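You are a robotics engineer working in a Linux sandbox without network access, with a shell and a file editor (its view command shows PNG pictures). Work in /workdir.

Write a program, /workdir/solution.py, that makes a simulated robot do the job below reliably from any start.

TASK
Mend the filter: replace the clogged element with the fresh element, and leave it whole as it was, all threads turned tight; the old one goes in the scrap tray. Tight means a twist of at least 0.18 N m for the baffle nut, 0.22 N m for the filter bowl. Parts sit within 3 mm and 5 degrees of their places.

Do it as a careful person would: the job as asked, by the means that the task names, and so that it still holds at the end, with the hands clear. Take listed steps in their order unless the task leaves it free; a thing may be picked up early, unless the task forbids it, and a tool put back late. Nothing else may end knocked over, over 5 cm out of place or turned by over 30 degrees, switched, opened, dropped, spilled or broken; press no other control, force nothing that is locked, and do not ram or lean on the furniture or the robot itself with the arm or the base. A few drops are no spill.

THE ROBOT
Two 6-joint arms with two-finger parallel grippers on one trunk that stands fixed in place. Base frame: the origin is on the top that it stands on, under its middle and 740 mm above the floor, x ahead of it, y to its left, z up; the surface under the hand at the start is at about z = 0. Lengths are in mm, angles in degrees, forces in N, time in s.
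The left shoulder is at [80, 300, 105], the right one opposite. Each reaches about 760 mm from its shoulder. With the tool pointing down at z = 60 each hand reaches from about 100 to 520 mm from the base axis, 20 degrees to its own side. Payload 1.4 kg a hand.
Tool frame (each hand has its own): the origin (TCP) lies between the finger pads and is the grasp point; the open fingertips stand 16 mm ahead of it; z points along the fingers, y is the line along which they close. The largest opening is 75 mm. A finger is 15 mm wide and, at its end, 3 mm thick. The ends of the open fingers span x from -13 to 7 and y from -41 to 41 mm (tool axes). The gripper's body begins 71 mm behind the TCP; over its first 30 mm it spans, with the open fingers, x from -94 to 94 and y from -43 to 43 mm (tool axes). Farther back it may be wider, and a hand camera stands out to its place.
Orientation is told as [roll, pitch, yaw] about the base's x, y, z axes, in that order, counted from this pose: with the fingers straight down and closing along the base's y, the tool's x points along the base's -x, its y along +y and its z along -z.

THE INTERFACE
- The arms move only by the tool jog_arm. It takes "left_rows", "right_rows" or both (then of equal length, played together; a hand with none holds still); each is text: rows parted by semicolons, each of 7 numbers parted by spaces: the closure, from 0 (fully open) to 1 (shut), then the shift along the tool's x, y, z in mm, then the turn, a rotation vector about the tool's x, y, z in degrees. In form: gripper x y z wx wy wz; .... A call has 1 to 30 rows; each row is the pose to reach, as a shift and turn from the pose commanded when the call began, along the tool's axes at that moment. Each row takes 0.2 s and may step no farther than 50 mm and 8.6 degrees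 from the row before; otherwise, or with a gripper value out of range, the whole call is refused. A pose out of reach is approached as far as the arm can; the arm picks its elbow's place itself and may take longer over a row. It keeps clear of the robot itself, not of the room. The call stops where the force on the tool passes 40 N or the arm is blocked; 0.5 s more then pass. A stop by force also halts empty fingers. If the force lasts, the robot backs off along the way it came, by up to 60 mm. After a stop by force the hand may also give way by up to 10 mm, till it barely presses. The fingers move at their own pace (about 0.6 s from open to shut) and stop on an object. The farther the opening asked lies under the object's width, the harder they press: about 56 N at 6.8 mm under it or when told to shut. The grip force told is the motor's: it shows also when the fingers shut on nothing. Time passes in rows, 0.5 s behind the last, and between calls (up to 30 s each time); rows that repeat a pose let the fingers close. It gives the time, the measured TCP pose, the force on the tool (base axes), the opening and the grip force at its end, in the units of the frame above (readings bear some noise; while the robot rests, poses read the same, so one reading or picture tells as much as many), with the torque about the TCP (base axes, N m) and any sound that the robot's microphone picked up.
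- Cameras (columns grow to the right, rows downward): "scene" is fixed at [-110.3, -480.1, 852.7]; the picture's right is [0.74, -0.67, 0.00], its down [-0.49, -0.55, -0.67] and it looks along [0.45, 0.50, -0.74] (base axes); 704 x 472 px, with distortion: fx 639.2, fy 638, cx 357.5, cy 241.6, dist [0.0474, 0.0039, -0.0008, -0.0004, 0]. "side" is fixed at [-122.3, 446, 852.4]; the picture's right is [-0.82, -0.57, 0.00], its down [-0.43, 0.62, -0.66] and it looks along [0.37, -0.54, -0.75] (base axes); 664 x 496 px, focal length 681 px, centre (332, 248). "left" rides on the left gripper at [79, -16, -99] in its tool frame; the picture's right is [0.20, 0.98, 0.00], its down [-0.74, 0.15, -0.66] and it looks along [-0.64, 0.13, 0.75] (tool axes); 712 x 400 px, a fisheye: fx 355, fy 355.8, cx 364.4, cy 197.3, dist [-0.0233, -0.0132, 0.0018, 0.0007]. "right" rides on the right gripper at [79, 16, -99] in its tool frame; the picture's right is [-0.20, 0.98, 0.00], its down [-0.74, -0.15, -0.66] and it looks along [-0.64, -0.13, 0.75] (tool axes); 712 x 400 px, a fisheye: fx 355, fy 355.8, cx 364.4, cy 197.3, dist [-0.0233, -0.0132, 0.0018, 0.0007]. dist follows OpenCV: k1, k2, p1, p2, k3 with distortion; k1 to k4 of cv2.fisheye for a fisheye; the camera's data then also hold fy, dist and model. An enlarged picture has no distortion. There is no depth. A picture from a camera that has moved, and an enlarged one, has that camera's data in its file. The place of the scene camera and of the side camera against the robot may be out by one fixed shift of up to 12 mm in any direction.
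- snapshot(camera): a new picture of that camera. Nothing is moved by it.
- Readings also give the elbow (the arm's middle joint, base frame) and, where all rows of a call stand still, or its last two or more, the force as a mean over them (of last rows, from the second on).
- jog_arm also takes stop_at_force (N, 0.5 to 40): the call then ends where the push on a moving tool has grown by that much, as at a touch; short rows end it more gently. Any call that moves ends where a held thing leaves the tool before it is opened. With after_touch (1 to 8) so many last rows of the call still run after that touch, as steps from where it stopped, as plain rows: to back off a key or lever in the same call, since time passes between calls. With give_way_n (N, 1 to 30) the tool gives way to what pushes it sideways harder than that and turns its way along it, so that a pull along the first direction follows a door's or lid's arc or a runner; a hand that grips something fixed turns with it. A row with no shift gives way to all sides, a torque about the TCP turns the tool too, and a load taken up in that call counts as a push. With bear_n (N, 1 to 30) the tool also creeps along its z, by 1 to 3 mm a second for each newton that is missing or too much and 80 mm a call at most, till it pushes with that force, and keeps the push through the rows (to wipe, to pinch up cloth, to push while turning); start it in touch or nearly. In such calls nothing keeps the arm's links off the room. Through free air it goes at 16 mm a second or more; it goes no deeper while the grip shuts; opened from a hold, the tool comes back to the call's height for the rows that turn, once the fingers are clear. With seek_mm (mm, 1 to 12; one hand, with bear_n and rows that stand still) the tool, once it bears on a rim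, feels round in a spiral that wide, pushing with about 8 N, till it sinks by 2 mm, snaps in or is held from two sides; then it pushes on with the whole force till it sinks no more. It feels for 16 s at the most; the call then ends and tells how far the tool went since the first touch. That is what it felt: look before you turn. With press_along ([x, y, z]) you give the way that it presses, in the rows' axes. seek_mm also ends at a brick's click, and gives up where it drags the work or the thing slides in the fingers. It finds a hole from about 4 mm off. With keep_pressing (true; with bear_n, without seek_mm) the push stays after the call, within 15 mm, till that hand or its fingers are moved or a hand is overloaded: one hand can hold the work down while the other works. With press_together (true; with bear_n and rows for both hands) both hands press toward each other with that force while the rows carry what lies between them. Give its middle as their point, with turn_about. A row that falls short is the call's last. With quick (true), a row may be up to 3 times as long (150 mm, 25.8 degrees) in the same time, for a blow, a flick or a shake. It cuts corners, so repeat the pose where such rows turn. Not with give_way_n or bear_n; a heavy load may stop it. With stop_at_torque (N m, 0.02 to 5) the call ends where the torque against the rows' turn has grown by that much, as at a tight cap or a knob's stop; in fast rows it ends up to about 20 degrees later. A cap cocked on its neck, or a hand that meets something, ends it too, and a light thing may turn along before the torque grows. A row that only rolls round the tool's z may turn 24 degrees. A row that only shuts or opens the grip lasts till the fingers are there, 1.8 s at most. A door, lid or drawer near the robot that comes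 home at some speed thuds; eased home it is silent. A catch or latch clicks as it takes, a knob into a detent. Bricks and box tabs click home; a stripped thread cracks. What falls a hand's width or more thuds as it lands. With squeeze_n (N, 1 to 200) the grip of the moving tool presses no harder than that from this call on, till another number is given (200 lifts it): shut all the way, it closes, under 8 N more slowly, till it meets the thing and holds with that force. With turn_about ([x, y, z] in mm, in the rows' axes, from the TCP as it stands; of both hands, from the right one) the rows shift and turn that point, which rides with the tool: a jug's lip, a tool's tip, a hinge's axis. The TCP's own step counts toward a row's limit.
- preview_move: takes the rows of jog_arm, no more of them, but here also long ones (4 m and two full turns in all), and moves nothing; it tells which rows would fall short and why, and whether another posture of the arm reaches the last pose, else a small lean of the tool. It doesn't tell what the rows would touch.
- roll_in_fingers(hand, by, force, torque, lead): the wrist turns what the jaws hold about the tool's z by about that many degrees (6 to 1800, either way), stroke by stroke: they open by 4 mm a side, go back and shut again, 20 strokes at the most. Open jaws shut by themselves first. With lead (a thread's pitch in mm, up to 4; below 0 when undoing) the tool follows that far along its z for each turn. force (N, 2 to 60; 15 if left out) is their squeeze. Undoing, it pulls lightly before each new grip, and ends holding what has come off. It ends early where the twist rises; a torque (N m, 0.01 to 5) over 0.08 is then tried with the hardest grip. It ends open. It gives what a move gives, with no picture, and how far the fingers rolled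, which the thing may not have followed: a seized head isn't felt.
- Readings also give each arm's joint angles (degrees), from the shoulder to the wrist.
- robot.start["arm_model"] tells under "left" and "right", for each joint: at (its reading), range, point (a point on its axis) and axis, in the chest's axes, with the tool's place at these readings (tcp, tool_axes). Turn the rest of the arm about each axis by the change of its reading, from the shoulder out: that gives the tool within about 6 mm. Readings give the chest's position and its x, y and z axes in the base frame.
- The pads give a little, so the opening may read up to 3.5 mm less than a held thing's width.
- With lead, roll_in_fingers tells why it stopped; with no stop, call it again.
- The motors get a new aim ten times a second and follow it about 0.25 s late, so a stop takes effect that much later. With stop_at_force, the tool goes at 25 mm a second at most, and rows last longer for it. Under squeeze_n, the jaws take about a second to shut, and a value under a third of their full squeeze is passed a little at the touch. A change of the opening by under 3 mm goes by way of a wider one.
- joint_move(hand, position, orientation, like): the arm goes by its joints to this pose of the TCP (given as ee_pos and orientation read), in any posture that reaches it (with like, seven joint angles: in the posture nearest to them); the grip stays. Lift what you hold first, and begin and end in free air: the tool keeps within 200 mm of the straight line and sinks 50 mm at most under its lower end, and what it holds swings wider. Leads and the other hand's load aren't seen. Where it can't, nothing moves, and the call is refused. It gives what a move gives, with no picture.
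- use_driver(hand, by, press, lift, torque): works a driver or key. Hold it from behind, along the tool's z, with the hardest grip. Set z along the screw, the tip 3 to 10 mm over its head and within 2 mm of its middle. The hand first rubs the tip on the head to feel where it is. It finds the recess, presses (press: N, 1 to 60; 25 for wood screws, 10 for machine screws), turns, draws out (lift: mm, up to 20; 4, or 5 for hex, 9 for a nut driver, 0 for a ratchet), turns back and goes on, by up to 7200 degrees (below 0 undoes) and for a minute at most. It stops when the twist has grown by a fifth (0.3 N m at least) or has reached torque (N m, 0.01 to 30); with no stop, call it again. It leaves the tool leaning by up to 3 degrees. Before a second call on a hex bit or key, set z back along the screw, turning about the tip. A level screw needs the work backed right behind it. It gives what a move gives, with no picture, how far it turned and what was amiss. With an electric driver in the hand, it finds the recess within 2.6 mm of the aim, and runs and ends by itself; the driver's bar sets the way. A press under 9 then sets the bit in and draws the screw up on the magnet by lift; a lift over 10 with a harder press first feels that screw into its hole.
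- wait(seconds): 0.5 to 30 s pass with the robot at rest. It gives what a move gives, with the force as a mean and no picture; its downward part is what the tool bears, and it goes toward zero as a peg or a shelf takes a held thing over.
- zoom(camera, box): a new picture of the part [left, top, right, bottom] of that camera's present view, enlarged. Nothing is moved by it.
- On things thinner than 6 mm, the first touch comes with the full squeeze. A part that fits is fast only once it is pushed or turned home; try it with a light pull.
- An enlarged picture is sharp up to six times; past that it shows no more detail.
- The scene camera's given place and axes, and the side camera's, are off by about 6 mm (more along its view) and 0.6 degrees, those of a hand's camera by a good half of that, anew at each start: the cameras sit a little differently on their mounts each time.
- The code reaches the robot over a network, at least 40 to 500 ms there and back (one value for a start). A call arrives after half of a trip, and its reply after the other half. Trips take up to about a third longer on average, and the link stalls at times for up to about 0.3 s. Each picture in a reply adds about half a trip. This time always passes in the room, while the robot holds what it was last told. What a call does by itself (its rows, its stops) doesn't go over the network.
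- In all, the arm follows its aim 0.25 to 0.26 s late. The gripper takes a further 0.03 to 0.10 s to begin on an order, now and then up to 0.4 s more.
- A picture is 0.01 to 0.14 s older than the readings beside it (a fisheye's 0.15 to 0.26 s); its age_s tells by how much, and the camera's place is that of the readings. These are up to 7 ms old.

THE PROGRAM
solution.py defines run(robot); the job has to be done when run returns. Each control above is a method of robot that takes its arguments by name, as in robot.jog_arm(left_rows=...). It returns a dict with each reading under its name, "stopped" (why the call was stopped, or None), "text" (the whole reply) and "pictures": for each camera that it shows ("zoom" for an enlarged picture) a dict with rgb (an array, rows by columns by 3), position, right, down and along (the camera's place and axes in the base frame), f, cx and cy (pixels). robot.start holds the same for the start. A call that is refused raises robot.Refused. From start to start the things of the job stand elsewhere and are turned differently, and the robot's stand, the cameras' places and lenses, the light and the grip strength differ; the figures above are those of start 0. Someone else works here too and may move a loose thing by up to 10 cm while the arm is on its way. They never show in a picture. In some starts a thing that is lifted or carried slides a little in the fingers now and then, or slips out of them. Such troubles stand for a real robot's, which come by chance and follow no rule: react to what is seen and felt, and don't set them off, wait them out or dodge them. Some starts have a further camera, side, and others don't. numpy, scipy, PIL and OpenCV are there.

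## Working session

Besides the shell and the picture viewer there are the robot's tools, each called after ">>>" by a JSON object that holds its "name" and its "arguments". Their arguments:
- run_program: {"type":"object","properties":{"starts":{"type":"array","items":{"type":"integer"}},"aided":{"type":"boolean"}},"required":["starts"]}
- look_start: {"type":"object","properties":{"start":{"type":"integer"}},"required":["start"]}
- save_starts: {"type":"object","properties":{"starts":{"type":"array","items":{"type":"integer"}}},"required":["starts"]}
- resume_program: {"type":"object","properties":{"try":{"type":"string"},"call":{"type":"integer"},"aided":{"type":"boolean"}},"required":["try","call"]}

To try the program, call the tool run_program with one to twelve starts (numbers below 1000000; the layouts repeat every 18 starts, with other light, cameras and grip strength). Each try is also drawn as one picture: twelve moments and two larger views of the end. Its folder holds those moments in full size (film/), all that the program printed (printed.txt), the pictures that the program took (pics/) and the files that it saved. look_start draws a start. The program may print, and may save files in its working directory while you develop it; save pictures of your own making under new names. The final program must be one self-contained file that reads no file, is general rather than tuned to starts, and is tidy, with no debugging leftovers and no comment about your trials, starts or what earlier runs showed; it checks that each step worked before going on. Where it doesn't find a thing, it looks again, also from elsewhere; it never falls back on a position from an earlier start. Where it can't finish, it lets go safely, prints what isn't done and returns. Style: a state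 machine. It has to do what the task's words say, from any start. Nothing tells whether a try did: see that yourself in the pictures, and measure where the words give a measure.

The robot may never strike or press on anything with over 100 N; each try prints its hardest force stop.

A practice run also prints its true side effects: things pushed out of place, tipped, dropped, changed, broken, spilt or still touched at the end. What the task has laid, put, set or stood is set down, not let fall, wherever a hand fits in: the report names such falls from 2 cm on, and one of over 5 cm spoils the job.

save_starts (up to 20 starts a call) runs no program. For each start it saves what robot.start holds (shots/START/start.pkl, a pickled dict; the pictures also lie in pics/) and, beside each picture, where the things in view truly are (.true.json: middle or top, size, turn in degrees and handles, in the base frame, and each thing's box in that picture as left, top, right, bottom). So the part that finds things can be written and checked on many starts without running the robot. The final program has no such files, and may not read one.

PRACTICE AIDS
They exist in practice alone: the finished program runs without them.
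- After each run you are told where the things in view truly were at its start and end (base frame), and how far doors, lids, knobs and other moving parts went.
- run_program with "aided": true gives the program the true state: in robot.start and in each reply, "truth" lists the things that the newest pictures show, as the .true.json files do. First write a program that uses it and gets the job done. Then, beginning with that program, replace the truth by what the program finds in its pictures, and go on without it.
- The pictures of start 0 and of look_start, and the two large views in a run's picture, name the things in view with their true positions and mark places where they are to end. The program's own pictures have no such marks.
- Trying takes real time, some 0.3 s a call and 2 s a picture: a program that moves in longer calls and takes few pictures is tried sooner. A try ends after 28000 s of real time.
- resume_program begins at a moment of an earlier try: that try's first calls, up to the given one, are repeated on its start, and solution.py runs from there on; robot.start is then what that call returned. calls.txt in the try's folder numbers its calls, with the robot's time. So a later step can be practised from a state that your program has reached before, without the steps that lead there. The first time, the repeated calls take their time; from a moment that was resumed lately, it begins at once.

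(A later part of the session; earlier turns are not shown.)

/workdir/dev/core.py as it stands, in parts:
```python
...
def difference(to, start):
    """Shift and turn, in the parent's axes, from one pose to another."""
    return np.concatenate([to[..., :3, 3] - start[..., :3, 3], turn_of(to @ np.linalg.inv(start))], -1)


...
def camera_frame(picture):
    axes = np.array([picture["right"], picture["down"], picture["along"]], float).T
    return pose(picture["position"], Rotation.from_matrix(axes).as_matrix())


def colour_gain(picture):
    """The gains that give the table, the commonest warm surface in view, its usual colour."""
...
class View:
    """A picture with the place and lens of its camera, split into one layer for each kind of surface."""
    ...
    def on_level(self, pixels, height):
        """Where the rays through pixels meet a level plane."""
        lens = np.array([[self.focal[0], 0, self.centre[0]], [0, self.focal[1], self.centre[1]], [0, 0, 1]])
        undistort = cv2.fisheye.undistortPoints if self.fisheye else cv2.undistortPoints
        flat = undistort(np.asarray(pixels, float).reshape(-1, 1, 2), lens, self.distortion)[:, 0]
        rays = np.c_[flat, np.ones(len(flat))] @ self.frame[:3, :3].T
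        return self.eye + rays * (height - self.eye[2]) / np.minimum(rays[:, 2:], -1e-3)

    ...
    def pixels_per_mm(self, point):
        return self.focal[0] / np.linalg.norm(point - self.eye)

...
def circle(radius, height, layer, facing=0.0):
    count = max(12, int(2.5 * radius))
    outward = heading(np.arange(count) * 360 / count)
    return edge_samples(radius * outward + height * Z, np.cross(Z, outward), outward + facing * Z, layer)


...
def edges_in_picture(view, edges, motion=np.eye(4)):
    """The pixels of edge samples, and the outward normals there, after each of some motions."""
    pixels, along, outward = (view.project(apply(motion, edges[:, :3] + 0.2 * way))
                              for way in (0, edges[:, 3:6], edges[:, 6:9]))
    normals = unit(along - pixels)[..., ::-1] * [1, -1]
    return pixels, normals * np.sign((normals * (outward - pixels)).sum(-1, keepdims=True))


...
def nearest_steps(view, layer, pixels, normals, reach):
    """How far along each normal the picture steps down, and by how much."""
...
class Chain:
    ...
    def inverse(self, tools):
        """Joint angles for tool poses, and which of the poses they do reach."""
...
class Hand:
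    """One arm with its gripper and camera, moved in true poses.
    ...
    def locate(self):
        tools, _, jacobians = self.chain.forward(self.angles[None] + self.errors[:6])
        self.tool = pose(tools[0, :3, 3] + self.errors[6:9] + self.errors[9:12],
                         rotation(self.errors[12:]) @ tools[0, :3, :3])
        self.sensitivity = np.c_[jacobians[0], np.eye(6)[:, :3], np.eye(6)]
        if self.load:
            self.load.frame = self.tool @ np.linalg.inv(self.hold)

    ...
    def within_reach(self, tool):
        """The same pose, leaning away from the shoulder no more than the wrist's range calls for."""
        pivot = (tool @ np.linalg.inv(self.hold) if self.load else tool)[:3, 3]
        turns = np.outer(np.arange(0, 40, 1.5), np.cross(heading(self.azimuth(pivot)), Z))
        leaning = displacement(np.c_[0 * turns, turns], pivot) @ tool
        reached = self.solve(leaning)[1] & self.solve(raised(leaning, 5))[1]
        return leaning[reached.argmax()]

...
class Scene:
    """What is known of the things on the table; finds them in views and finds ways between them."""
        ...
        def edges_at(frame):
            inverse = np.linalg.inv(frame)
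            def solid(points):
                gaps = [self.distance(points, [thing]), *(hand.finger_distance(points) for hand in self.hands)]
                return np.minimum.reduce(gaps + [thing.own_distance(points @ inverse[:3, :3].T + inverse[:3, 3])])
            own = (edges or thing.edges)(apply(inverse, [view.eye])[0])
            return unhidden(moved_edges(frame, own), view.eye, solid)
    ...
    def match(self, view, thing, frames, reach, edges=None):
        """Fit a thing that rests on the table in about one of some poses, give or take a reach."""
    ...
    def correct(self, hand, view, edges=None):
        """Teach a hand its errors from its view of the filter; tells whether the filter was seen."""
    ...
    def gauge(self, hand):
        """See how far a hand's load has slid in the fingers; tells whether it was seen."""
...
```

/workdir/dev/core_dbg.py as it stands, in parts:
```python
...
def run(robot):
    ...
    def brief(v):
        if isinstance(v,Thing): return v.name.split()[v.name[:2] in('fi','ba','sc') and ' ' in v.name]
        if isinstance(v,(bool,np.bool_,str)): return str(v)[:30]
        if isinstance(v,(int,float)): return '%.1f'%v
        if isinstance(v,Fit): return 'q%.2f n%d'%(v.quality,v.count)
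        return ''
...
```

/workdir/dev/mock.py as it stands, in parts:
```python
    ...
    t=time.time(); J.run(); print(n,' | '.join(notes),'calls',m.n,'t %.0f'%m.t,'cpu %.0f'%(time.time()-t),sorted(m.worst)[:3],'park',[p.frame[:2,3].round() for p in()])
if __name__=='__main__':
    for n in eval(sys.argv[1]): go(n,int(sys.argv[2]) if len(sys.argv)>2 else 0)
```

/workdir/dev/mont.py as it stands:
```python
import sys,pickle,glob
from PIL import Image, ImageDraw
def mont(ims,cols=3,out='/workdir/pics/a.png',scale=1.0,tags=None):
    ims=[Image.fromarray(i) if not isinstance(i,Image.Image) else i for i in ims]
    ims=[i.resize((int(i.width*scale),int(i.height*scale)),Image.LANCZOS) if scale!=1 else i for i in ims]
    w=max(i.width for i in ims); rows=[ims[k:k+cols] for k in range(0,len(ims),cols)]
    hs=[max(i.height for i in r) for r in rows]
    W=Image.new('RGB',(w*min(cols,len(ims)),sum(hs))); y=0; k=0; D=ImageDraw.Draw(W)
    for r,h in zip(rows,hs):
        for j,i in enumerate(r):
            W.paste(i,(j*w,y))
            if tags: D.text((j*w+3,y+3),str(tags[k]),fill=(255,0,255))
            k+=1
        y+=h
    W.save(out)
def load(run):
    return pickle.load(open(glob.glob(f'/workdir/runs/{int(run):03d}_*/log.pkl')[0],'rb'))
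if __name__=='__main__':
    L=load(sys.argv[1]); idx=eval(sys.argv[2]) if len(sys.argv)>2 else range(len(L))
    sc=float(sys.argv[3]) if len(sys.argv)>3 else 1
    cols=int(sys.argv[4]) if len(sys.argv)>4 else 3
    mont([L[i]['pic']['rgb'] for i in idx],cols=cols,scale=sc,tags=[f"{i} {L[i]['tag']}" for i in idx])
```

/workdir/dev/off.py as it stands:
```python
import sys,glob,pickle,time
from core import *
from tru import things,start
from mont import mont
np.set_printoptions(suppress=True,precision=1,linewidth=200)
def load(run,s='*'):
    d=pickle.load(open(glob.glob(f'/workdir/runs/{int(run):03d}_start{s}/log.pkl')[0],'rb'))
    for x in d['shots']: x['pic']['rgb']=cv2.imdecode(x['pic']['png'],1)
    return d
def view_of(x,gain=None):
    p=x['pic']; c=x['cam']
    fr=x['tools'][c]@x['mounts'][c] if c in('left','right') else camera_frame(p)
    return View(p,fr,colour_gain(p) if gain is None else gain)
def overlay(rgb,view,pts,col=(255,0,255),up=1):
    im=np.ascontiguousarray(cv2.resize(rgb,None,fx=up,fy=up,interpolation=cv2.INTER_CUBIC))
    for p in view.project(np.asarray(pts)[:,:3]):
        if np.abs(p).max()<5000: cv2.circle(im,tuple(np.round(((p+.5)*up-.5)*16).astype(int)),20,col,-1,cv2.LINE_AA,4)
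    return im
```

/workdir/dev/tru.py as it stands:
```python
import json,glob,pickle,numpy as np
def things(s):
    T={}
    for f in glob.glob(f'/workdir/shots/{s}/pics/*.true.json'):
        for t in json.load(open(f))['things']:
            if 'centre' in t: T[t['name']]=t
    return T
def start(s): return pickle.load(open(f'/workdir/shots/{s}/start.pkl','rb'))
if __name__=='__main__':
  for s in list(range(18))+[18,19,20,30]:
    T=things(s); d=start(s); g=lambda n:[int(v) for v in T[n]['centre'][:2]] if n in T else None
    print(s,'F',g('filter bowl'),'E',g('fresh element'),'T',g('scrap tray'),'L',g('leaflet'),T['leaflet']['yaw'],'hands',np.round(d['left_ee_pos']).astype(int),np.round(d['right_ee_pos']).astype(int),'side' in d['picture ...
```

```bash
cd /workdir; cut -c1-200 runs/024_start0/log.txt | grep -v ' turn \| grip ' | head -120
```

```text
== SURVEY 0 cpu 0
8 24s find_fingers  True [  78.5   13.4 -100.1]
9 24s correct  True R[ -22.  -223.2  148.5] y100 l4 w75.1 F[1 0 0] Mz0.00 d [-7.3 -4.9  2.7  1.3 -3.   0.1] q0.80 n136
9 24s spot tray False q0.37 n24 me None true [ 10. 220.  13.] t0
9 24s spot fresh False q0.31 n38 me None true [-75.  94.  20.] t0
11 34s correct  False R[ -17.9 -222.4  145.1] y61 l0 w75.1 F[0 0 0] Mz0.02 d [ 0.  0.  0. -0.  0. -0.] q0.51 n57
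11 34s spot tray False me None true [ 10. 220.  13.] t0
11 34s spot fresh False q0.32 n38 me None true [-75.  94.  20.] t0
13 39s correct  True R[ -17.7 -218.4  141.4] y15 l1 w75.1 F[-1  0  0] Mz-0.03 d [ 0.2  2.1 -2.1 -0.3  0.1 -0. ] q0.69 n91
13 39s spot tray False me None true [ 10. 220.  13.] t0
13 39s spot fresh False q0.68 n15 me None true [-75.  94.  20.] t0
15 44s correct  True R[-81.9 -98.3 149.6] y48 l0 w75.1 F[ 0  0 -2] Mz-0.01 d [ 4.3 -0.2 -0.   0.  -0.2 -0. ] q0.70 n73
17 48s correct  True R[-78.9 -28.  149.8] y-2 l1 w75.1 F[-1 -1 -2] Mz0.01 d [-0.3  1.8 -0.2 -0.4 -0.  -0.1] q0.63 n88
19 53s correct  True R[-21.7 -76.5 147.5] y98 l0 w75.1 F[-1 -2 -2] Mz0.05 d [ 2.1  4.1 -3.6 -0.5 -0.1  0. ] q0.99 n151
26 69s find_fingers  True [  84.   -17.6 -100.6]
27 69s correct  True L[-17.9 336.8 143. ] y-103 l2 w75.0 F[1 1 0] Mz0.03 d [-2.8 -6.7 -2.5 -1.2 -1.6 -2.4] q0.87 n154
27 69s spot tray True q0.97 n63 me [ 11.3 216.9   0. ] t0 true [ 10. 220.  13.] t0
27 69s spot fresh True q0.38 n9 me [-74.5  89.1  20. ] t0 true [-75.  94.  20.] t0
29 77s correct  False L[-16.8 347.2 145.2] y-61 l0 w75.0 F[0 0 0] Mz0.01 d [ 0.  0.  0.  0. -0. -0.] q0.02 n2
31 80s correct  True L[-19.4 346.4 144.9] y-15 l0 w75.0 F[0 0 1] Mz0.01 d [-0.8  1.8  0.3  0.  -0.  -0. ] q0.85 n82
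33 85s correct  True L[-60.2 109.3 150.1] y-59 l2 w75.0 F[ 0  1 -1] Mz0.04 d [ 2.2 -0.8  0.8  0.7 -0.6  0. ] q0.78 n80
35 89s correct  True L[-11.8  85.  150.5] y-110 l2 w75.0 F[0 1 0] Mz0.05 d [-1.4 -1.3 -1.6  0.3  0.1 -0.1] q0.95 n136
37 95s correct  True L[-67.9  49.  147.8] y-10 l2 w75.0 F[ 1 -2  1] Mz-0.04 d [ 1.4  1.  -0.5  0.4 -0.4 -0.1] q0.93 n124
== REMOVE_BOWL 37 cpu 29
37 95s choose_grip bowl  right 14
43 112s correct  True R[  1.8   1.6 165.2] y-32 l15 w75.1 F[ 0 -1 -1] Mz0.00 d [-0.6 -0.5 -1.3 -0.2  0.1  0. ] q0.88 n61
46 118s correct  True R[-4.9 -0.7 87.5] y-33 l14 w75.1 F[0 0 0] Mz0.03 d [-0.6 -1.7 -0.2 -0.4 -0.  -0.2] q0.84 n75
77 198s correct  True R[-2.7  2.  92. ] y-32 l14 w74.7 F[-1 -1 -1] Mz0.01 d [ 0.5 -0.4 -0.9 -0.4  0.2 -0.1] q0.92 n83
82 210s comes_up bowl False R[ 1.9 -2.9 95.3] y128 l13 w54.8 F[0 1 4] Mz0.00
89 227s comes_up bowl True R[  2.   -3.1 102.4] y127 l14 w54.6 F[-1  0 -2] Mz-0.05
90 229s lift bowl  R[  0.7  -3.  155.8] y128 l15 w54.6 F[ 0  0 -2] Mz-0.03
91 229s gauge bowl True R[  0.7  -3.  155.8] y128 l15 w54.6 F[ 0  0 -2] Mz-0.03 hold [-1.9 -0.3 37.5] 12 0 q0.81 n42 me [ -0.7  -2.2 166.8] t3 true [  0.   0. 166.] t1
93 235s gauge bowl True R[   2.2 -189.7   77.7] y12 l13 w54.6 F[1 0 0] Mz0.04 hold [-1.7 -0.3 36.2] 11 0 q0.81 n42 me [   3.6 -189.2   90. ] t1 true [   5. -188.   90.] t2
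98 245s lower bowl 0.6 R[   3.2 -193.7   36.8] y12 l12 w54.6 F[0 0 4] Mz0.00
100 249s lift   R[   2.6 -193.9  103.7] y12 l11 w75.0 F[ 0 -1 -1] Mz-0.02
100 249s let_go bowl  R[   2.6 -193.9  103.7] y12 l11 w75.0 F[ 0 -1 -1] Mz-0.02
101 249s look_at bowl True R[   2.6 -193.9  103.7] y12 l11 w75.0 F[ 0 -1 -1] Mz-0.02 q0.76 n39 me [   4.6 -193.3   48.3] t0 true [   4. -191.   49.] t0
== REMOVE_NUT 101 cpu 35
101 249s choose_grip nut  right 0
104 256s correct  True R[  1.9  -3.  157.9] y-32 l3 w50.8 F[ 0 -1  0] Mz0.04 d [ 0.7 -0.5 -0.8 -0.4 -0.2 -0. ] q0.91 n105
107 261s correct  True R[ -1.9   1.3 115. ] y-33 l0 w50.8 F[ 1 -1  1] Mz0.00 d [ 0.2  0.  -0.2 -0.1  0.  -0.1] q0.87 n92
141 345s correct  True R[  0.8   0.9 113.9] y-32 l0 w50.7 F[0 0 0] Mz0.06 d [ 0.2 -0.3 -0.3 -0.1  0.   0. ] q0.83 n86
172 426s correct  True R[  0.6   1.8 116.3] y-31 l0 w50.2 F[ 0 -2 -1] Mz0.04 d [ 0.1 -0.3 -0.2 -0.  -0.   0. ] q0.80 n85
184 456s comes_up nut False R[  0.3  -0.6 117.9] y127 l1 w24.8 F[1 0 2] Mz0.00
190 472s comes_up nut False R[ -0.2  -0.5 118.3] y127 l1 w23.5 F[2 2 2] Mz0.00
197 490s comes_up nut True R[  2.4   0.3 127.3] y127 l0 w25.1 F[ 1  0 -1] Mz-0.01
198 492s lift nut  R[  2.8   0.6 133.4] y127 l0 w25.1 F[-1  0 -1] Mz0.00
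199 492s gauge nut False R[  2.8   0.6 133.4] y127 l0 w25.1 F[-1  0 -1] Mz0.00 hold [-0.6 -1.6 23.2] -0 -0 q0.50 n19 me [  1.2   0.2 119.2] t0 true [  2.   4. 119.] t1
201 499s gauge nut True R[-143.4  -14.    62.9] y73 l1 w25.1 F[1 1 1] Mz-0.04 hold [-1.1 -0.  23.2] -0 -0 q0.92 n35 me [-143.   -12.9   48.7] t1 true [-142.  -15.   48.] t2
205 506s lower nut 0.5 R[-145.3  -13.8   23.7] y73 l0 w25.1 F[1 2 5] Mz-0.01
207 510s lift   R[-145.2  -14.6   60.2] y73 l0 w49.9 F[ 1  0 -1] Mz0.01
207 510s let_go nut  R[-145.2  -14.6   60.2] y73 l0 w49.9 F[ 1  0 -1] Mz0.01
208 510s look_at nut True R[-145.2  -14.6   60.2] y73 l0 w49.9 F[ 1  0 -1] Mz0.01 q0.96 n44 me [-145.7  -14.4   10. ] t0 true [-144.  -16.    9.] t0
== SCRAP_CLOGGED 208 cpu 43
208 510s choose_grip clogged  left 14
214 530s correct  True L[  5.1   1.8 127.6] y-59 l14 w55.0 F[1 0 1] Mz0.02 d [ 0.9  0.9 -0.7  0.3 -0.2  0.1] q0.84 n59
217 534s correct  True L[-3.5  2.1 86.2] y-60 l14 w55.0 F[-1  2  0] Mz-0.03 d [-0.6  0.9  0.1  0.2 -0.2  0.1] q0.87 n59
222 544s lift clogged  L[ -2.1   3.7 139.1] y-59 l14 w29.4 F[ 0  1 -2] Mz-0.01
223 544s gauge clogged True L[ -2.1   3.7 139.1] y-59 l14 w29.4 F[ 0  1 -2] Mz-0.01 hold [-3.5 -0.3 30.7] 13 -1 q0.79 n81 me [  0.2   0.5 128.5] t1 true [ -1.   0. 129.] t0
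225 548s look_at tray True L[  8.9 217.7  97.9] y-33 l12 w29.4 F[0 1 1] Mz-0.03 q0.90 n44 me [ 10.1 220.7  -2.2] t0 true [ 10. 220.  13.] t0
227 551s gauge clogged True L[  5.6 222.9  69.8] y-33 l13 w29.4 F[0 0 1] Mz0.02 hold [-1.9 -0.2 28.9] 10 -0 q0.68 n70 me [  7.6 221.8  61. ] t3 true [  7. 220.  61.] t1
232 560s lower clogged 0.6 L[  8.3 221.3  33.5] y-33 l11 w29.4 F[ 0 -1  5] Mz0.03
234 563s lift   L[  7.2 221.2  69.5] y-33 l10 w55.3 F[-2  2 -2] Mz-0.03
234 563s let_go clogged  L[  7.2 221.2  69.5] y-33 l10 w55.3 F[-2  2 -2] Mz-0.03
235 563s look_at clogged True L[  7.2 221.2  69.5] y-33 l10 w55.3 F[-2  2 -2] Mz-0.03 q0.73 n75 me [ 10.9 219.5  25.3] t0 true [  9. 220.  24.] t0
== FIT_FRESH 235 cpu 48
235 563s choose_grip fresh  left 14
238 569s look_at fresh True L[-73.4  92.3  77.9] y-62 l14 w55.3 F[-1  2 -2] Mz0.04 q0.78 n94 me [-74.7  92.1  19.4] t0 true [-75.  94.  20.] t0
245 582s lift fresh  L[-74.7  95.2  65.4] y-63 l13 w28.7 F[ 1 -1  0] Mz0.04
246 582s gauge fresh False L[-74.7  95.2  65.4] y-63 l13 w28.7 F[ 1 -1  0] Mz0.04 hold [-2.1  0.2 30.9] 14 -0 q0.33 n39 me [-74.   93.3  54.4] t0 true [-75.  95.  55.] t0
248 586s correct fresh True L[ -3.9  -0.2 144. ] y-60 l15 w28.7 F[-1  1 -1] Mz-0.01 d [-1.  -0.4 -0.5  0.1  0.  -0.3] q0.80 n70
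249 586s gauge fresh False L[ -3.9  -0.2 144. ] y-60 l15 w28.7 F[-1  1 -1] Mz-0.01 hold [-2.1  0.2 30.9] 14 -0 q0.47 n56 me [ -3.   -2.2 133.1] t1 true [ -3.  -2. 134.] t1
256 599s lower fresh -0.9 L[-0.6  1.  80. ] y-59 l15 w28.7 F[ 1 -1  5] Mz0.02
258 602s lift   L[ -0.3   1.  117.7] y-59 l14 w54.8 F[-1  4 -2] Mz0.00
258 602s let_go fresh  L[ -0.3   1.  117.7] y-59 l14 w54.8 F[-1  4 -2] Mz0.00
== FIT_NUT 258 cpu 51
258 602s choose_grip nut  right 0
264 621s look_at nut True R[-147.   -12.4   69. ] y73 l0 w49.9 F[0 1 0] Mz0.00 q0.98 n44 me [-145.5  -13.7    9.7] t0 true [-144.  -16.    9.] t0
269 630s lift nut  R[-145.3  -16.6   58.9] y73 l0 w24.9 F[-1 -1  0] Mz0.00
270 630s gauge nut True R[-145.3  -16.6   58.9] y73 l0 w24.9 F[-1 -1  0] Mz0.00 hold [-0.6  0.  21.4] -1 -0 q0.92 n35 me [-145.2  -16.    46.5] t0 true [-144.  -17.   46.] t0
272 635s correct nut True R[ -1.9   3.4 130.4] y128 l1 w24.9 F[0 0 0] Mz0.03 d [-0.6  1.4 -1.3 -0.   0.2  0. ] q0.96 n116
273 635s gauge nut True R[ -1.9   3.4 130.4] y128 l1 w24.9 F[0 0 0] Mz0.03 hold [-0.4  0.1 21.3] -1 -1 q0.82 n31 me [ -2.2   3.9 118.1] t1 true [ -3.   5. 119.] t0
279 645s lower nut -0.9 R[  0.   -0.3 116.4] y128 l1 w24.9 F[2 3 6] Mz-0.01
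282 654s comes_up nut False R[ -1.2   0.1 116.4] y-32 l2 w24.9 F[3 1 7] Mz-0.01
285 661s correct  True R[  1.9   1.5 104.4] y126 l1 w50.2 F[0 0 0] Mz-0.01 d [ 0.2  0.3 -1.2 -0.2  0.2 -0.1] q0.91 n117
318 753s correct  True R[ -0.1   1.8 115.7] y127 l1 w50.5 F[0 1 0] Mz-0.04 d [ 0.4  0.3 -1.  -0.2  0.1 -0.2] q0.94 n120
347 838s correct  True R[ -0.    1.9 112.9] y127 l1 w50.4 F[2 2 2] Mz-0.01 d [-0.2  0.3 -1.1 -0.2  0.2 -0.1] q0.92 n120
     ! 363 stopped in row 15 (right hand): the torque grew by the amount asked; the commanded pose is now the measured on
381 913s tighten nut True R[  2.1  -0.8 111.6] y33 l1 w23.0 F[1 0 1] Mz0.59
383 916s lift   R[ -0.    1.1 154.3] y28 l5 w49.8 F[0 0 0] Mz0.01
383 916s let_go nut  R[ -0.    1.1 154.3] y28 l5 w49.8 F[0 0 0] Mz0.01
== FIT_BOWL 383 cpu 59
383 916s choose_grip bowl  right 14
386 923s look_at bowl True R[   2.4 -197.   114.6] y11 l14 w75.1 F[1 0 1] Mz-0.05 q0.76 n41 me [   4.6 -194.    47.7] t0 true [   4. -191.   49.] t0
393 936s lift bowl  R[   2.3 -194.4   75.9] y12 l14 w54.8 F[-1  0 -1] Mz-0.01
394 936s gauge bowl True R[   2.3 -194.4   75.9] y12 l14 w54.8 F[-1  0 -1] Mz-0.01 hold [-3.4  0.1 61.7] 14 -0 q0.87 n45 me [   5.5 -193.8   62.7] t0 true [   5. -191.   64.] t0
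396 942s correct bowl True R[ -0.6  -4.2 176.8] y103 l15 w54.8 F[ 0 -1 -1] Mz-0.04 d [ 0.1  0.  -1.  -0.1 -0.  -0. ] q1.00 n44
397 942s gauge bowl True R[ -0.6  -4.2 176.8] y103 l15 w54.8 F[ 0 -1 -1] Mz-0.04 hold [-1.3  0.6 59.7] 14 -0 q0.62 n32 me [ -0.1  -2.5 165.6] t2 true [ -1.   0. 166.] t2
402 953s lower bowl 1.0 R[  0.5  -2.2 116.8] y104 l14 w54.8 F[3 1 5] Mz0.04
405 960s comes_up bowl False R[ -1.    0.1 115.1] y-32 l14 w54.5 F[ 2  2 10] Mz0.03
408 967s correct  True R[ 2.8  0.  85.7] y127 l14 w74.7 F[ 0 -2 -1] Mz-0.02 d [-0.4  0.1 -0.2 -0.2  0.1 -0.2] q0.89 n54
441 1059s correct  True R[ 1.3 -3.2 89.3] y127 l14 w74.7 F[-4 -4 -2] Mz-0.06 d [ 0.3  0.4 -0.1 -0.1  0.  -0.2] q0.90 n55
     ! 444 stopped in row 19 (right hand): the torque grew by the amount asked; the commanded pose is now the measured on
454 1086s tighten bowl True R[-0.2 -2.3 88.2] y65 l14 w53.9 F[ 2 -2  0] Mz0.77
456 1090s lift   R[ -3.9   0.2 162.6] y60 l14 w75.0 F[ 0 -1  0] Mz0.00
456 1090s let_go bowl  R[ -3.9   0.2 162.6] y60 l14 w75.0 F[ 0 -1  0] Mz0.00
END 458 1097.0
```

View /workdir/runs/024_start0/film.png

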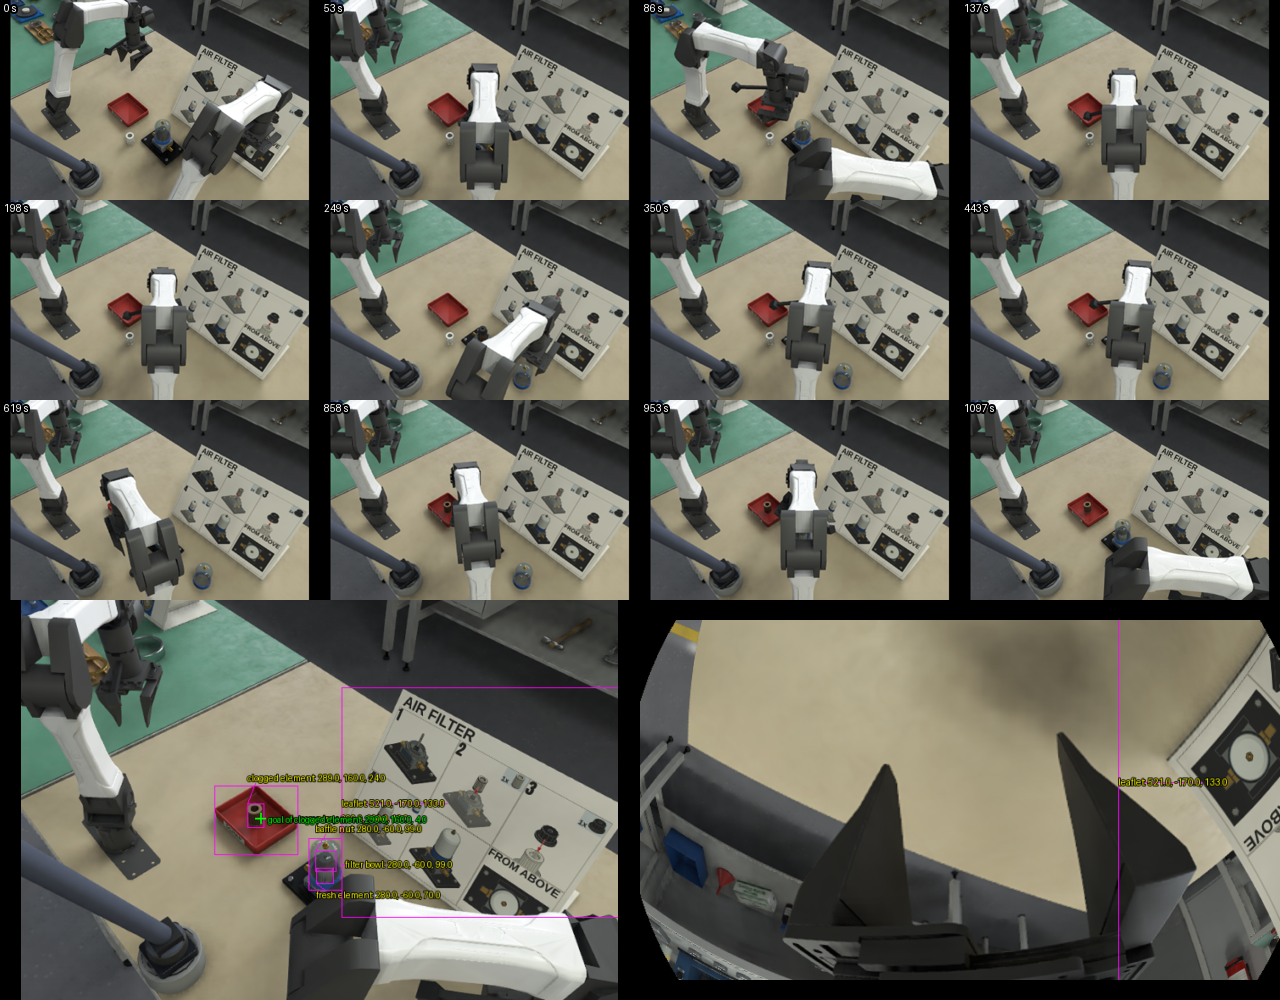

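```bash
cd /workdir; grep -n ' turn \| grip ' runs/024_start0/log.txt | cut -c1-130 | sed -n '1,8p;17,22p;66,110p' | cut -d: -f2- | awk '{$1=$1};1' | cut -c1-110; sed -n '49,62p' runs/024_start0/calls.txt; ls -la --time-style=full-iso runs/024_start0/pics | awk '{print $7,$9}' | grep png | awk 'NR%4==0' | cut -c1-8,19- | tr '\n' ' '
```

```text
50 124s grip bowl R[-2.5 -0.2 89. ] y-32 l14 w54.4 F[-1 -2 0] Mz0.01 hold [-2.1 -1.5 39. ] 14 -0
51 129s turn bowl R[ 2. -3. 89.8] y127 l13 w54.3 F[-2 -2 0] Mz-0.05 b159
57 141s grip bowl R[-2.6 0.8 89.8] y-32 l15 w54.1 F[1 1 0] Mz0.04 hold [-2.6 -0.7 38.9] 14 -0
58 146s turn bowl R[ 1.2 -3. 90.7] y128 l14 w54.1 F[-4 -2 0] Mz-0.06 b319
62 156s grip bowl R[-2.2 0.8 90.6] y-32 l14 w54.5 F[-1 0 0] Mz-0.01 hold [-2.3 -0.5 38.8] 14 -0
63 161s turn bowl R[ 1.8 -3.3 91.8] y128 l13 w54.3 F[-4 -2 -1] Mz0.02 b479
68 171s grip bowl R[-2.2 0.7 92.2] y-32 l14 w54.8 F[ 0 -1 1] Mz0.05 hold [-2.2 -0.6 39.5] 14 -0
69 176s turn bowl R[ 1.6 -2.5 92.7] y127 l13 w54.4 F[1 1 2] Mz-0.03 b639
118 284s grip nut R[ -0.4 -2.3 113.3] y-32 l1 w25.1 F[-4 -2 1] Mz-0.08 hold [ 0.9 -2.1 22.9] 0 -1
119 290s turn nut R[ -0.5 -0.4 114.1] y127 l1 w25.0 F[1 1 1] Mz-0.02 b319
125 302s grip nut R[ -0.8 -0.8 113.8] y-32 l0 w24.0 F[-1 0 0] Mz-0.01 hold [-0.2 -1.1 22.9] 0 -0
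126 307s turn nut R[ -0.1 -0.8 114.4] y127 l0 w23.9 F[0 0 1] Mz-0.06 b478
132 319s grip nut R[ -1. -0.6 114. ] y-32 l0 w25.0 F[-1 -1 1] Mz-0.02 hold [-0.5 -1.1 22.6] 0 -0
133 324s turn nut R[ 0.5 -0.9 114.5] y127 l0 w25.0 F[0 2 2] Mz-0.09 b638
344 831s turn nut R[ -0.1 -1. 113.7] y-32 l1 w25.1 F[1 1 0] Mz0.04 b404
349 842s grip nut R[ -0.7 0.6 113.1] y128 l1 w23.9 F[0 2 0] Mz-0.04 hold [ 0.9 0.1 22. ] -1 -0
350 849s turn nut R[ 2. -2.6 113.1] y-32 l0 w23.4 F[0 0 1] Mz-0.02 b244
356 861s grip nut R[ 0.1 -0.7 114.1] y128 l1 w25.1 F[-1 0 0] Mz-0.02 hold [-0.6 0.4 23.4] -1 -0
357 868s turn nut R[ 0.5 -1. 113.2] y-32 l1 w25.0 F[0 0 1] Mz0.04 b84
362 880s grip nut R[ -0.2 0.5 113.5] y128 l1 w24.0 F[1 1 0] Mz-0.03 hold [ 0.5 -0.1 23.3] -1 -0
363 884s turn nut stopped in row 15 (right hand) R[ 1.4 -1.3 112.6] y21 l1 w23.5 F[-1 -2 1] Mz-0.04 b-23
366 890s grip nut R[ -0.5 -0.2 111.9] y88 l1 w24.8 F[1 0 0] Mz0.00 hold [-0.2 0.5 21.9] -1 0
367 891s turn nut R[ 0.4 -1. 111.8] y86 l1 w24.8 F[ 0 -1 -1] Mz0.16 b-26
368 893s turn nut R[ 0.5 -1.1 111.8] y82 l1 w24.8 F[ 0 -1 2] Mz0.16 b-29
369 894s turn nut R[ 0.3 -1.3 111.8] y78 l1 w24.8 F[ 0 -2 0] Mz0.20 b-33
370 896s turn nut R[ 0.4 -1.4 111.8] y74 l1 w24.8 F[ 0 -1 0] Mz0.23 b-37
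371 898s turn nut R[ 0.5 -1.2 111.9] y71 l1 w24.8 F[1 0 0] Mz0.22 b-41
372 899s turn nut R[ 0.4 -1.7 111.8] y67 l2 w24.8 F[-3 -4 0] Mz0.26 b-44
373 901s turn nut R[ 0.5 -1.5 111.8] y64 l1 w24.8 F[ 0 -1 -1] Mz0.34 b-48
374 902s turn nut R[ 0.3 -1.8 111.7] y60 l1 w25.0 F[ 0 -1 0] Mz0.35 b-51
375 904s turn nut R[ -0.1 -2.5 111.7] y55 l2 w24.9 F[-2 -2 0] Mz0.33 b-56
376 905s turn nut R[ 0.4 -2.2 111.6] y51 l1 w24.5 F[ 0 -1 -1] Mz0.20 b-60
377 907s turn nut R[ 0.9 -2. 111.5] y46 l1 w23.5 F[-3 -5 0] Mz0.05 b-66
378 908s turn nut R[ 1.5 -0.9 111.6] y42 l1 w23.2 F[ 1 -1 0] Mz0.12 b-69
379 910s turn nut R[ 1.9 -1. 111.6] y39 l1 w23.2 F[ 1 -1 0] Mz0.33 b-72
380 912s turn nut R[ 2.1 -1. 111.6] y36 l1 w23.2 F[0 0 1] Mz0.51 b-75
381 913s turn nut R[ 2.1 -0.8 111.6] y33 l1 w23.0 F[1 0 1] Mz0.59 b-79
392 934s grip bowl R[ 1.6 -194.7 37.5] y11 l14 w54.8 F[ 0 -1 0] Mz0.02 hold [-3.2 -0.1 38.3] 14 0
403 957s turn bowl R[ -0.8 -0.3 115.7] y-31 l14 w54.8 F[-2 -2 6] Mz0.04 b945
412 973s grip bowl R[ 1.3 -2.2 96.1] y128 l14 w54.7 F[0 0 2] Mz0.03 hold [-2.5 0.3 40.8] 14 -0
413 979s turn bowl R[-1.9 1. 95.1] y-32 l14 w54.5 F[-2 -4 0] Mz0.04 b785
419 991s grip bowl R[ 1.4 -1.7 93.9] y128 l14 w54.1 F[3 4 3] Mz0.01 hold [-2.3 -0.1 39.6] 14 -0
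420 997s turn bowl R[-1.8 0.2 92.9] y-32 l14 w54.1 F[ 0 -3 0] Mz0.00 b626
424 1006s grip bowl R[ 0.8 -1.4 92. ] y128 l14 w54.4 F[-2 0 0] Mz0.00 hold [-1.6 0.2 38.5] 14 0
425 1014s turn bowl R[-0.8 0.1 91.2] y-32 l14 w54.3 F[-1 -2 0] Mz0.06 b466
431 1026s grip bowl R[ 0.4 -0.7 92.6] y128 l14 w54.2 F[1 2 1] Mz-0.04 hold [-0.8 0.1 40. ] 14 -0
432 1034s turn bowl R[ 0.1 -0.5 91.4] y-32 l14 w54.1 F[-2 -2 0] Mz0.04 b306
437 1044s grip bowl R[ 1. -1.1 90.6] y128 l14 w54.6 F[1 1 2] Mz-0.01 hold [-1.5 -0.1 38.9] 14 0
438 1052s turn bowl R[-1. -0.2 89.3] y-32 l14 w54.6 F[ 0 -1 0] Mz0.03 b146
443 1063s grip bowl R[ 1.1 -0.7 89.4] y128 l14 w54.8 F[2 1 1] Mz0.05 hold [-1.2 -0.4 38.6] 14 -0
444 1069s turn bowl stopped in row 19 (right hand) R[-1.7 0.4 88.9] y0 l14 w54.8 F[1 0 1] Mz-0.17 b18
447 1075s grip bowl R[-0.3 -2.6 88.6] y88 l14 w54.4 F[2 0 2] Mz0.02 hold [-2.6 0.2 38.5] 14 -0
448 1077s turn bowl R[-0.2 -2.8 88.4] y86 l14 w54.4 F[0 0 0] Mz0.12 b16
449 1078s turn bowl R[-0.2 -2.9 88.4] y82 l14 w54.4 F[ 0 -1 0] Mz0.20 b12
450 1080s turn bowl R[-0.5 -2.7 88.4] y78 l13 w54.4 F[ 1 -1 1] Mz0.25 b8
451 1081s turn bowl R[-0.7 -2.7 88.4] y75 l13 w54.4 F[0 0 0] Mz0.39 b5
452 1083s turn bowl R[-1. -2.8 88.3] y71 l14 w54.3 F[2 0 1] Mz0.33 b1
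453 1084s turn bowl R[-0.9 -2.7 88.3] y67 l14 w54.3 F[2 0 0] Mz0.48 b-2
454 1086s turn bowl R[-0.2 -2.3 88.2] y65 l14 w53.9 F[ 2 -2 0] Mz0.77 b-4
49 122.1 s jog_arm
50 123.9 s jog_arm
51 129.0 s jog_arm
52 130.6 s jog_arm
53 135.7 s jog_arm
54 136.8 s jog_arm
55 138.0 s jog_arm
56 139.1 s jog_arm
57 141.0 s jog_arm
58 146.1 s jog_arm
59 147.3 s jog_arm
60 152.4 s jog_arm
61 153.6 s jog_arm
62 155.5 s jog_arm
00:00:00 000_side.png 00:00:00 012_right.png 00:00:00 022_zoom.png 00:00:00 034_left.png 00:00:00 043_zoom.png 00:00:00 060_zoom.png 00:00:00 127_right.png 00:00:00 207_zoom.png 00:00:00 253_zoom.png 00:00:00 266_zoom.png 00:00:00 289_zoom.png 00:00:00 314_zoom.png 00:00:00 394_zoom.png 00:00:00 446_zoom.png 
```

```bash
cd /workdir/dev; cat > rep.py <<'E'
"""replay helpers for trace logs"""
from off import *
import core
class R: pass
_S={}
def scene_at(x):
    if 'S' not in _S:
        r=R(); r.start=start(0); _S['S']=Scene([Hand(r,k) for k in('right','left')])
    S=_S['S']
    for t in S.things:
        if t.name not in('shoulder','mast'): t.frame=x['frames'].get(t.name)
    for h in S.hands:
        d=x['hands'][h.side]; h.mount=d['mount'].copy(); h.gain=d['gain']; h.errors=d['errors'].copy(); h.spread=d['spread'].copy(); h.reading=d['reading']; h.opening=d['opening']; h.hold=d['hold']
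        h.load=next((p for p in S.parts if p.name==d['load']),None); h.angles=h.chain.inverse(h.reading[None])[0][0]; h.locate()
        h.errors[9:12]+=(d['tool']-h.tool)[:3,3]; h.errors[12:]+=difference(d['tool'],h.tool)[3:]; h.locate()
    h=next((h for h in S.hands if h.side==x['cam']),None); p=x['pic']
    v=View(p,h.tool@h.mount,h.gain) if h else View(p,camera_frame(p),colour_gain(p))
    if h: h.zoom=lambda pts:v
    return S,h,v
def shot(d,n): return next(x for x in d['shots'] if x['n']==n)
fits=[]; _fe=core.fit_edges
def _fit(view,edges_at,*a,**k):
    f=_fe(view,edges_at,*a,**k); fits.append((f,edges_at(f.frame))); return f
core.fit_edges=_fit
def drawn(x,v,edges,size=520):
    rgb=x['pic']['rgb']; up=size/max(rgb.shape[:2]); im=np.ascontiguousarray(cv2.resize(rgb,None,fx=up,fy=up,interpolation=cv2.INTER_AREA if up<1 else cv2.INTER_CUBIC))
    if edges is None or not len(edges): return im
    px,nm=edges_in_picture(v,edges); sc=v.pixels_per_mm(edges[:,:3].mean(0)); off,st=nearest_steps(v,edges[:,9].astype(int),px,nm,max(2,.8*sc)); ok=(abs(off)<max(1,.55*sc))&(st>.02)
    for p,o in zip(px,ok):
        if np.abs(p).max()<5000: cv2.circle(im,tuple(np.round(((p+.5)*up-.5)*16).astype(int)),20,(0,255,0) if o else(255,0,255),-1,cv2.LINE_AA,4)
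    return im
def show(run,s,ns,cols=3,size=520):
    d=load(run,s); ims=[]; tags=[]
    for n in ns:
        x=shot(d,n); S,h,v=scene_at(x); del fits[:]; st=x['stack']; fr=v.frame.copy()
        if 'gauge' in st: r=S.gauge(h)
        elif 'look_at' in st:
            c=v.on_level([v.size/2],15)[0]; th=min([t for t in [S.tray,*S.parts] if t.frame is not None and t is not h.load],key=lambda t:np.linalg.norm(t.frame[:3,3]-c)+(t is S.tray and not h.load)*30); r=S.match(v,th,[th.frame],18)
        elif S.filter.frame is not None: r=S.correct(h,v,whole_filter_edges if st[0]=='SURVEY' else None)
        v.frame=fr; f,e=fits[-1] if fits else(None,None)
        ims.append(drawn(x,v,e,size)); tags.append('%d %s '%(n,st[-1])+('q%.2f n%d'%(f.quality,f.count) if f else ''))
    mont(ims,cols=cols,tags=tags)
if __name__=='__main__': show(sys.argv[1],sys.argv[2],eval(sys.argv[3]),*[int(a) for a in sys.argv[4:]])
E
python3 rep.py 24 0 '[11,15,17,19,246,249,199,394,397]'
```

```text
(no output)
```

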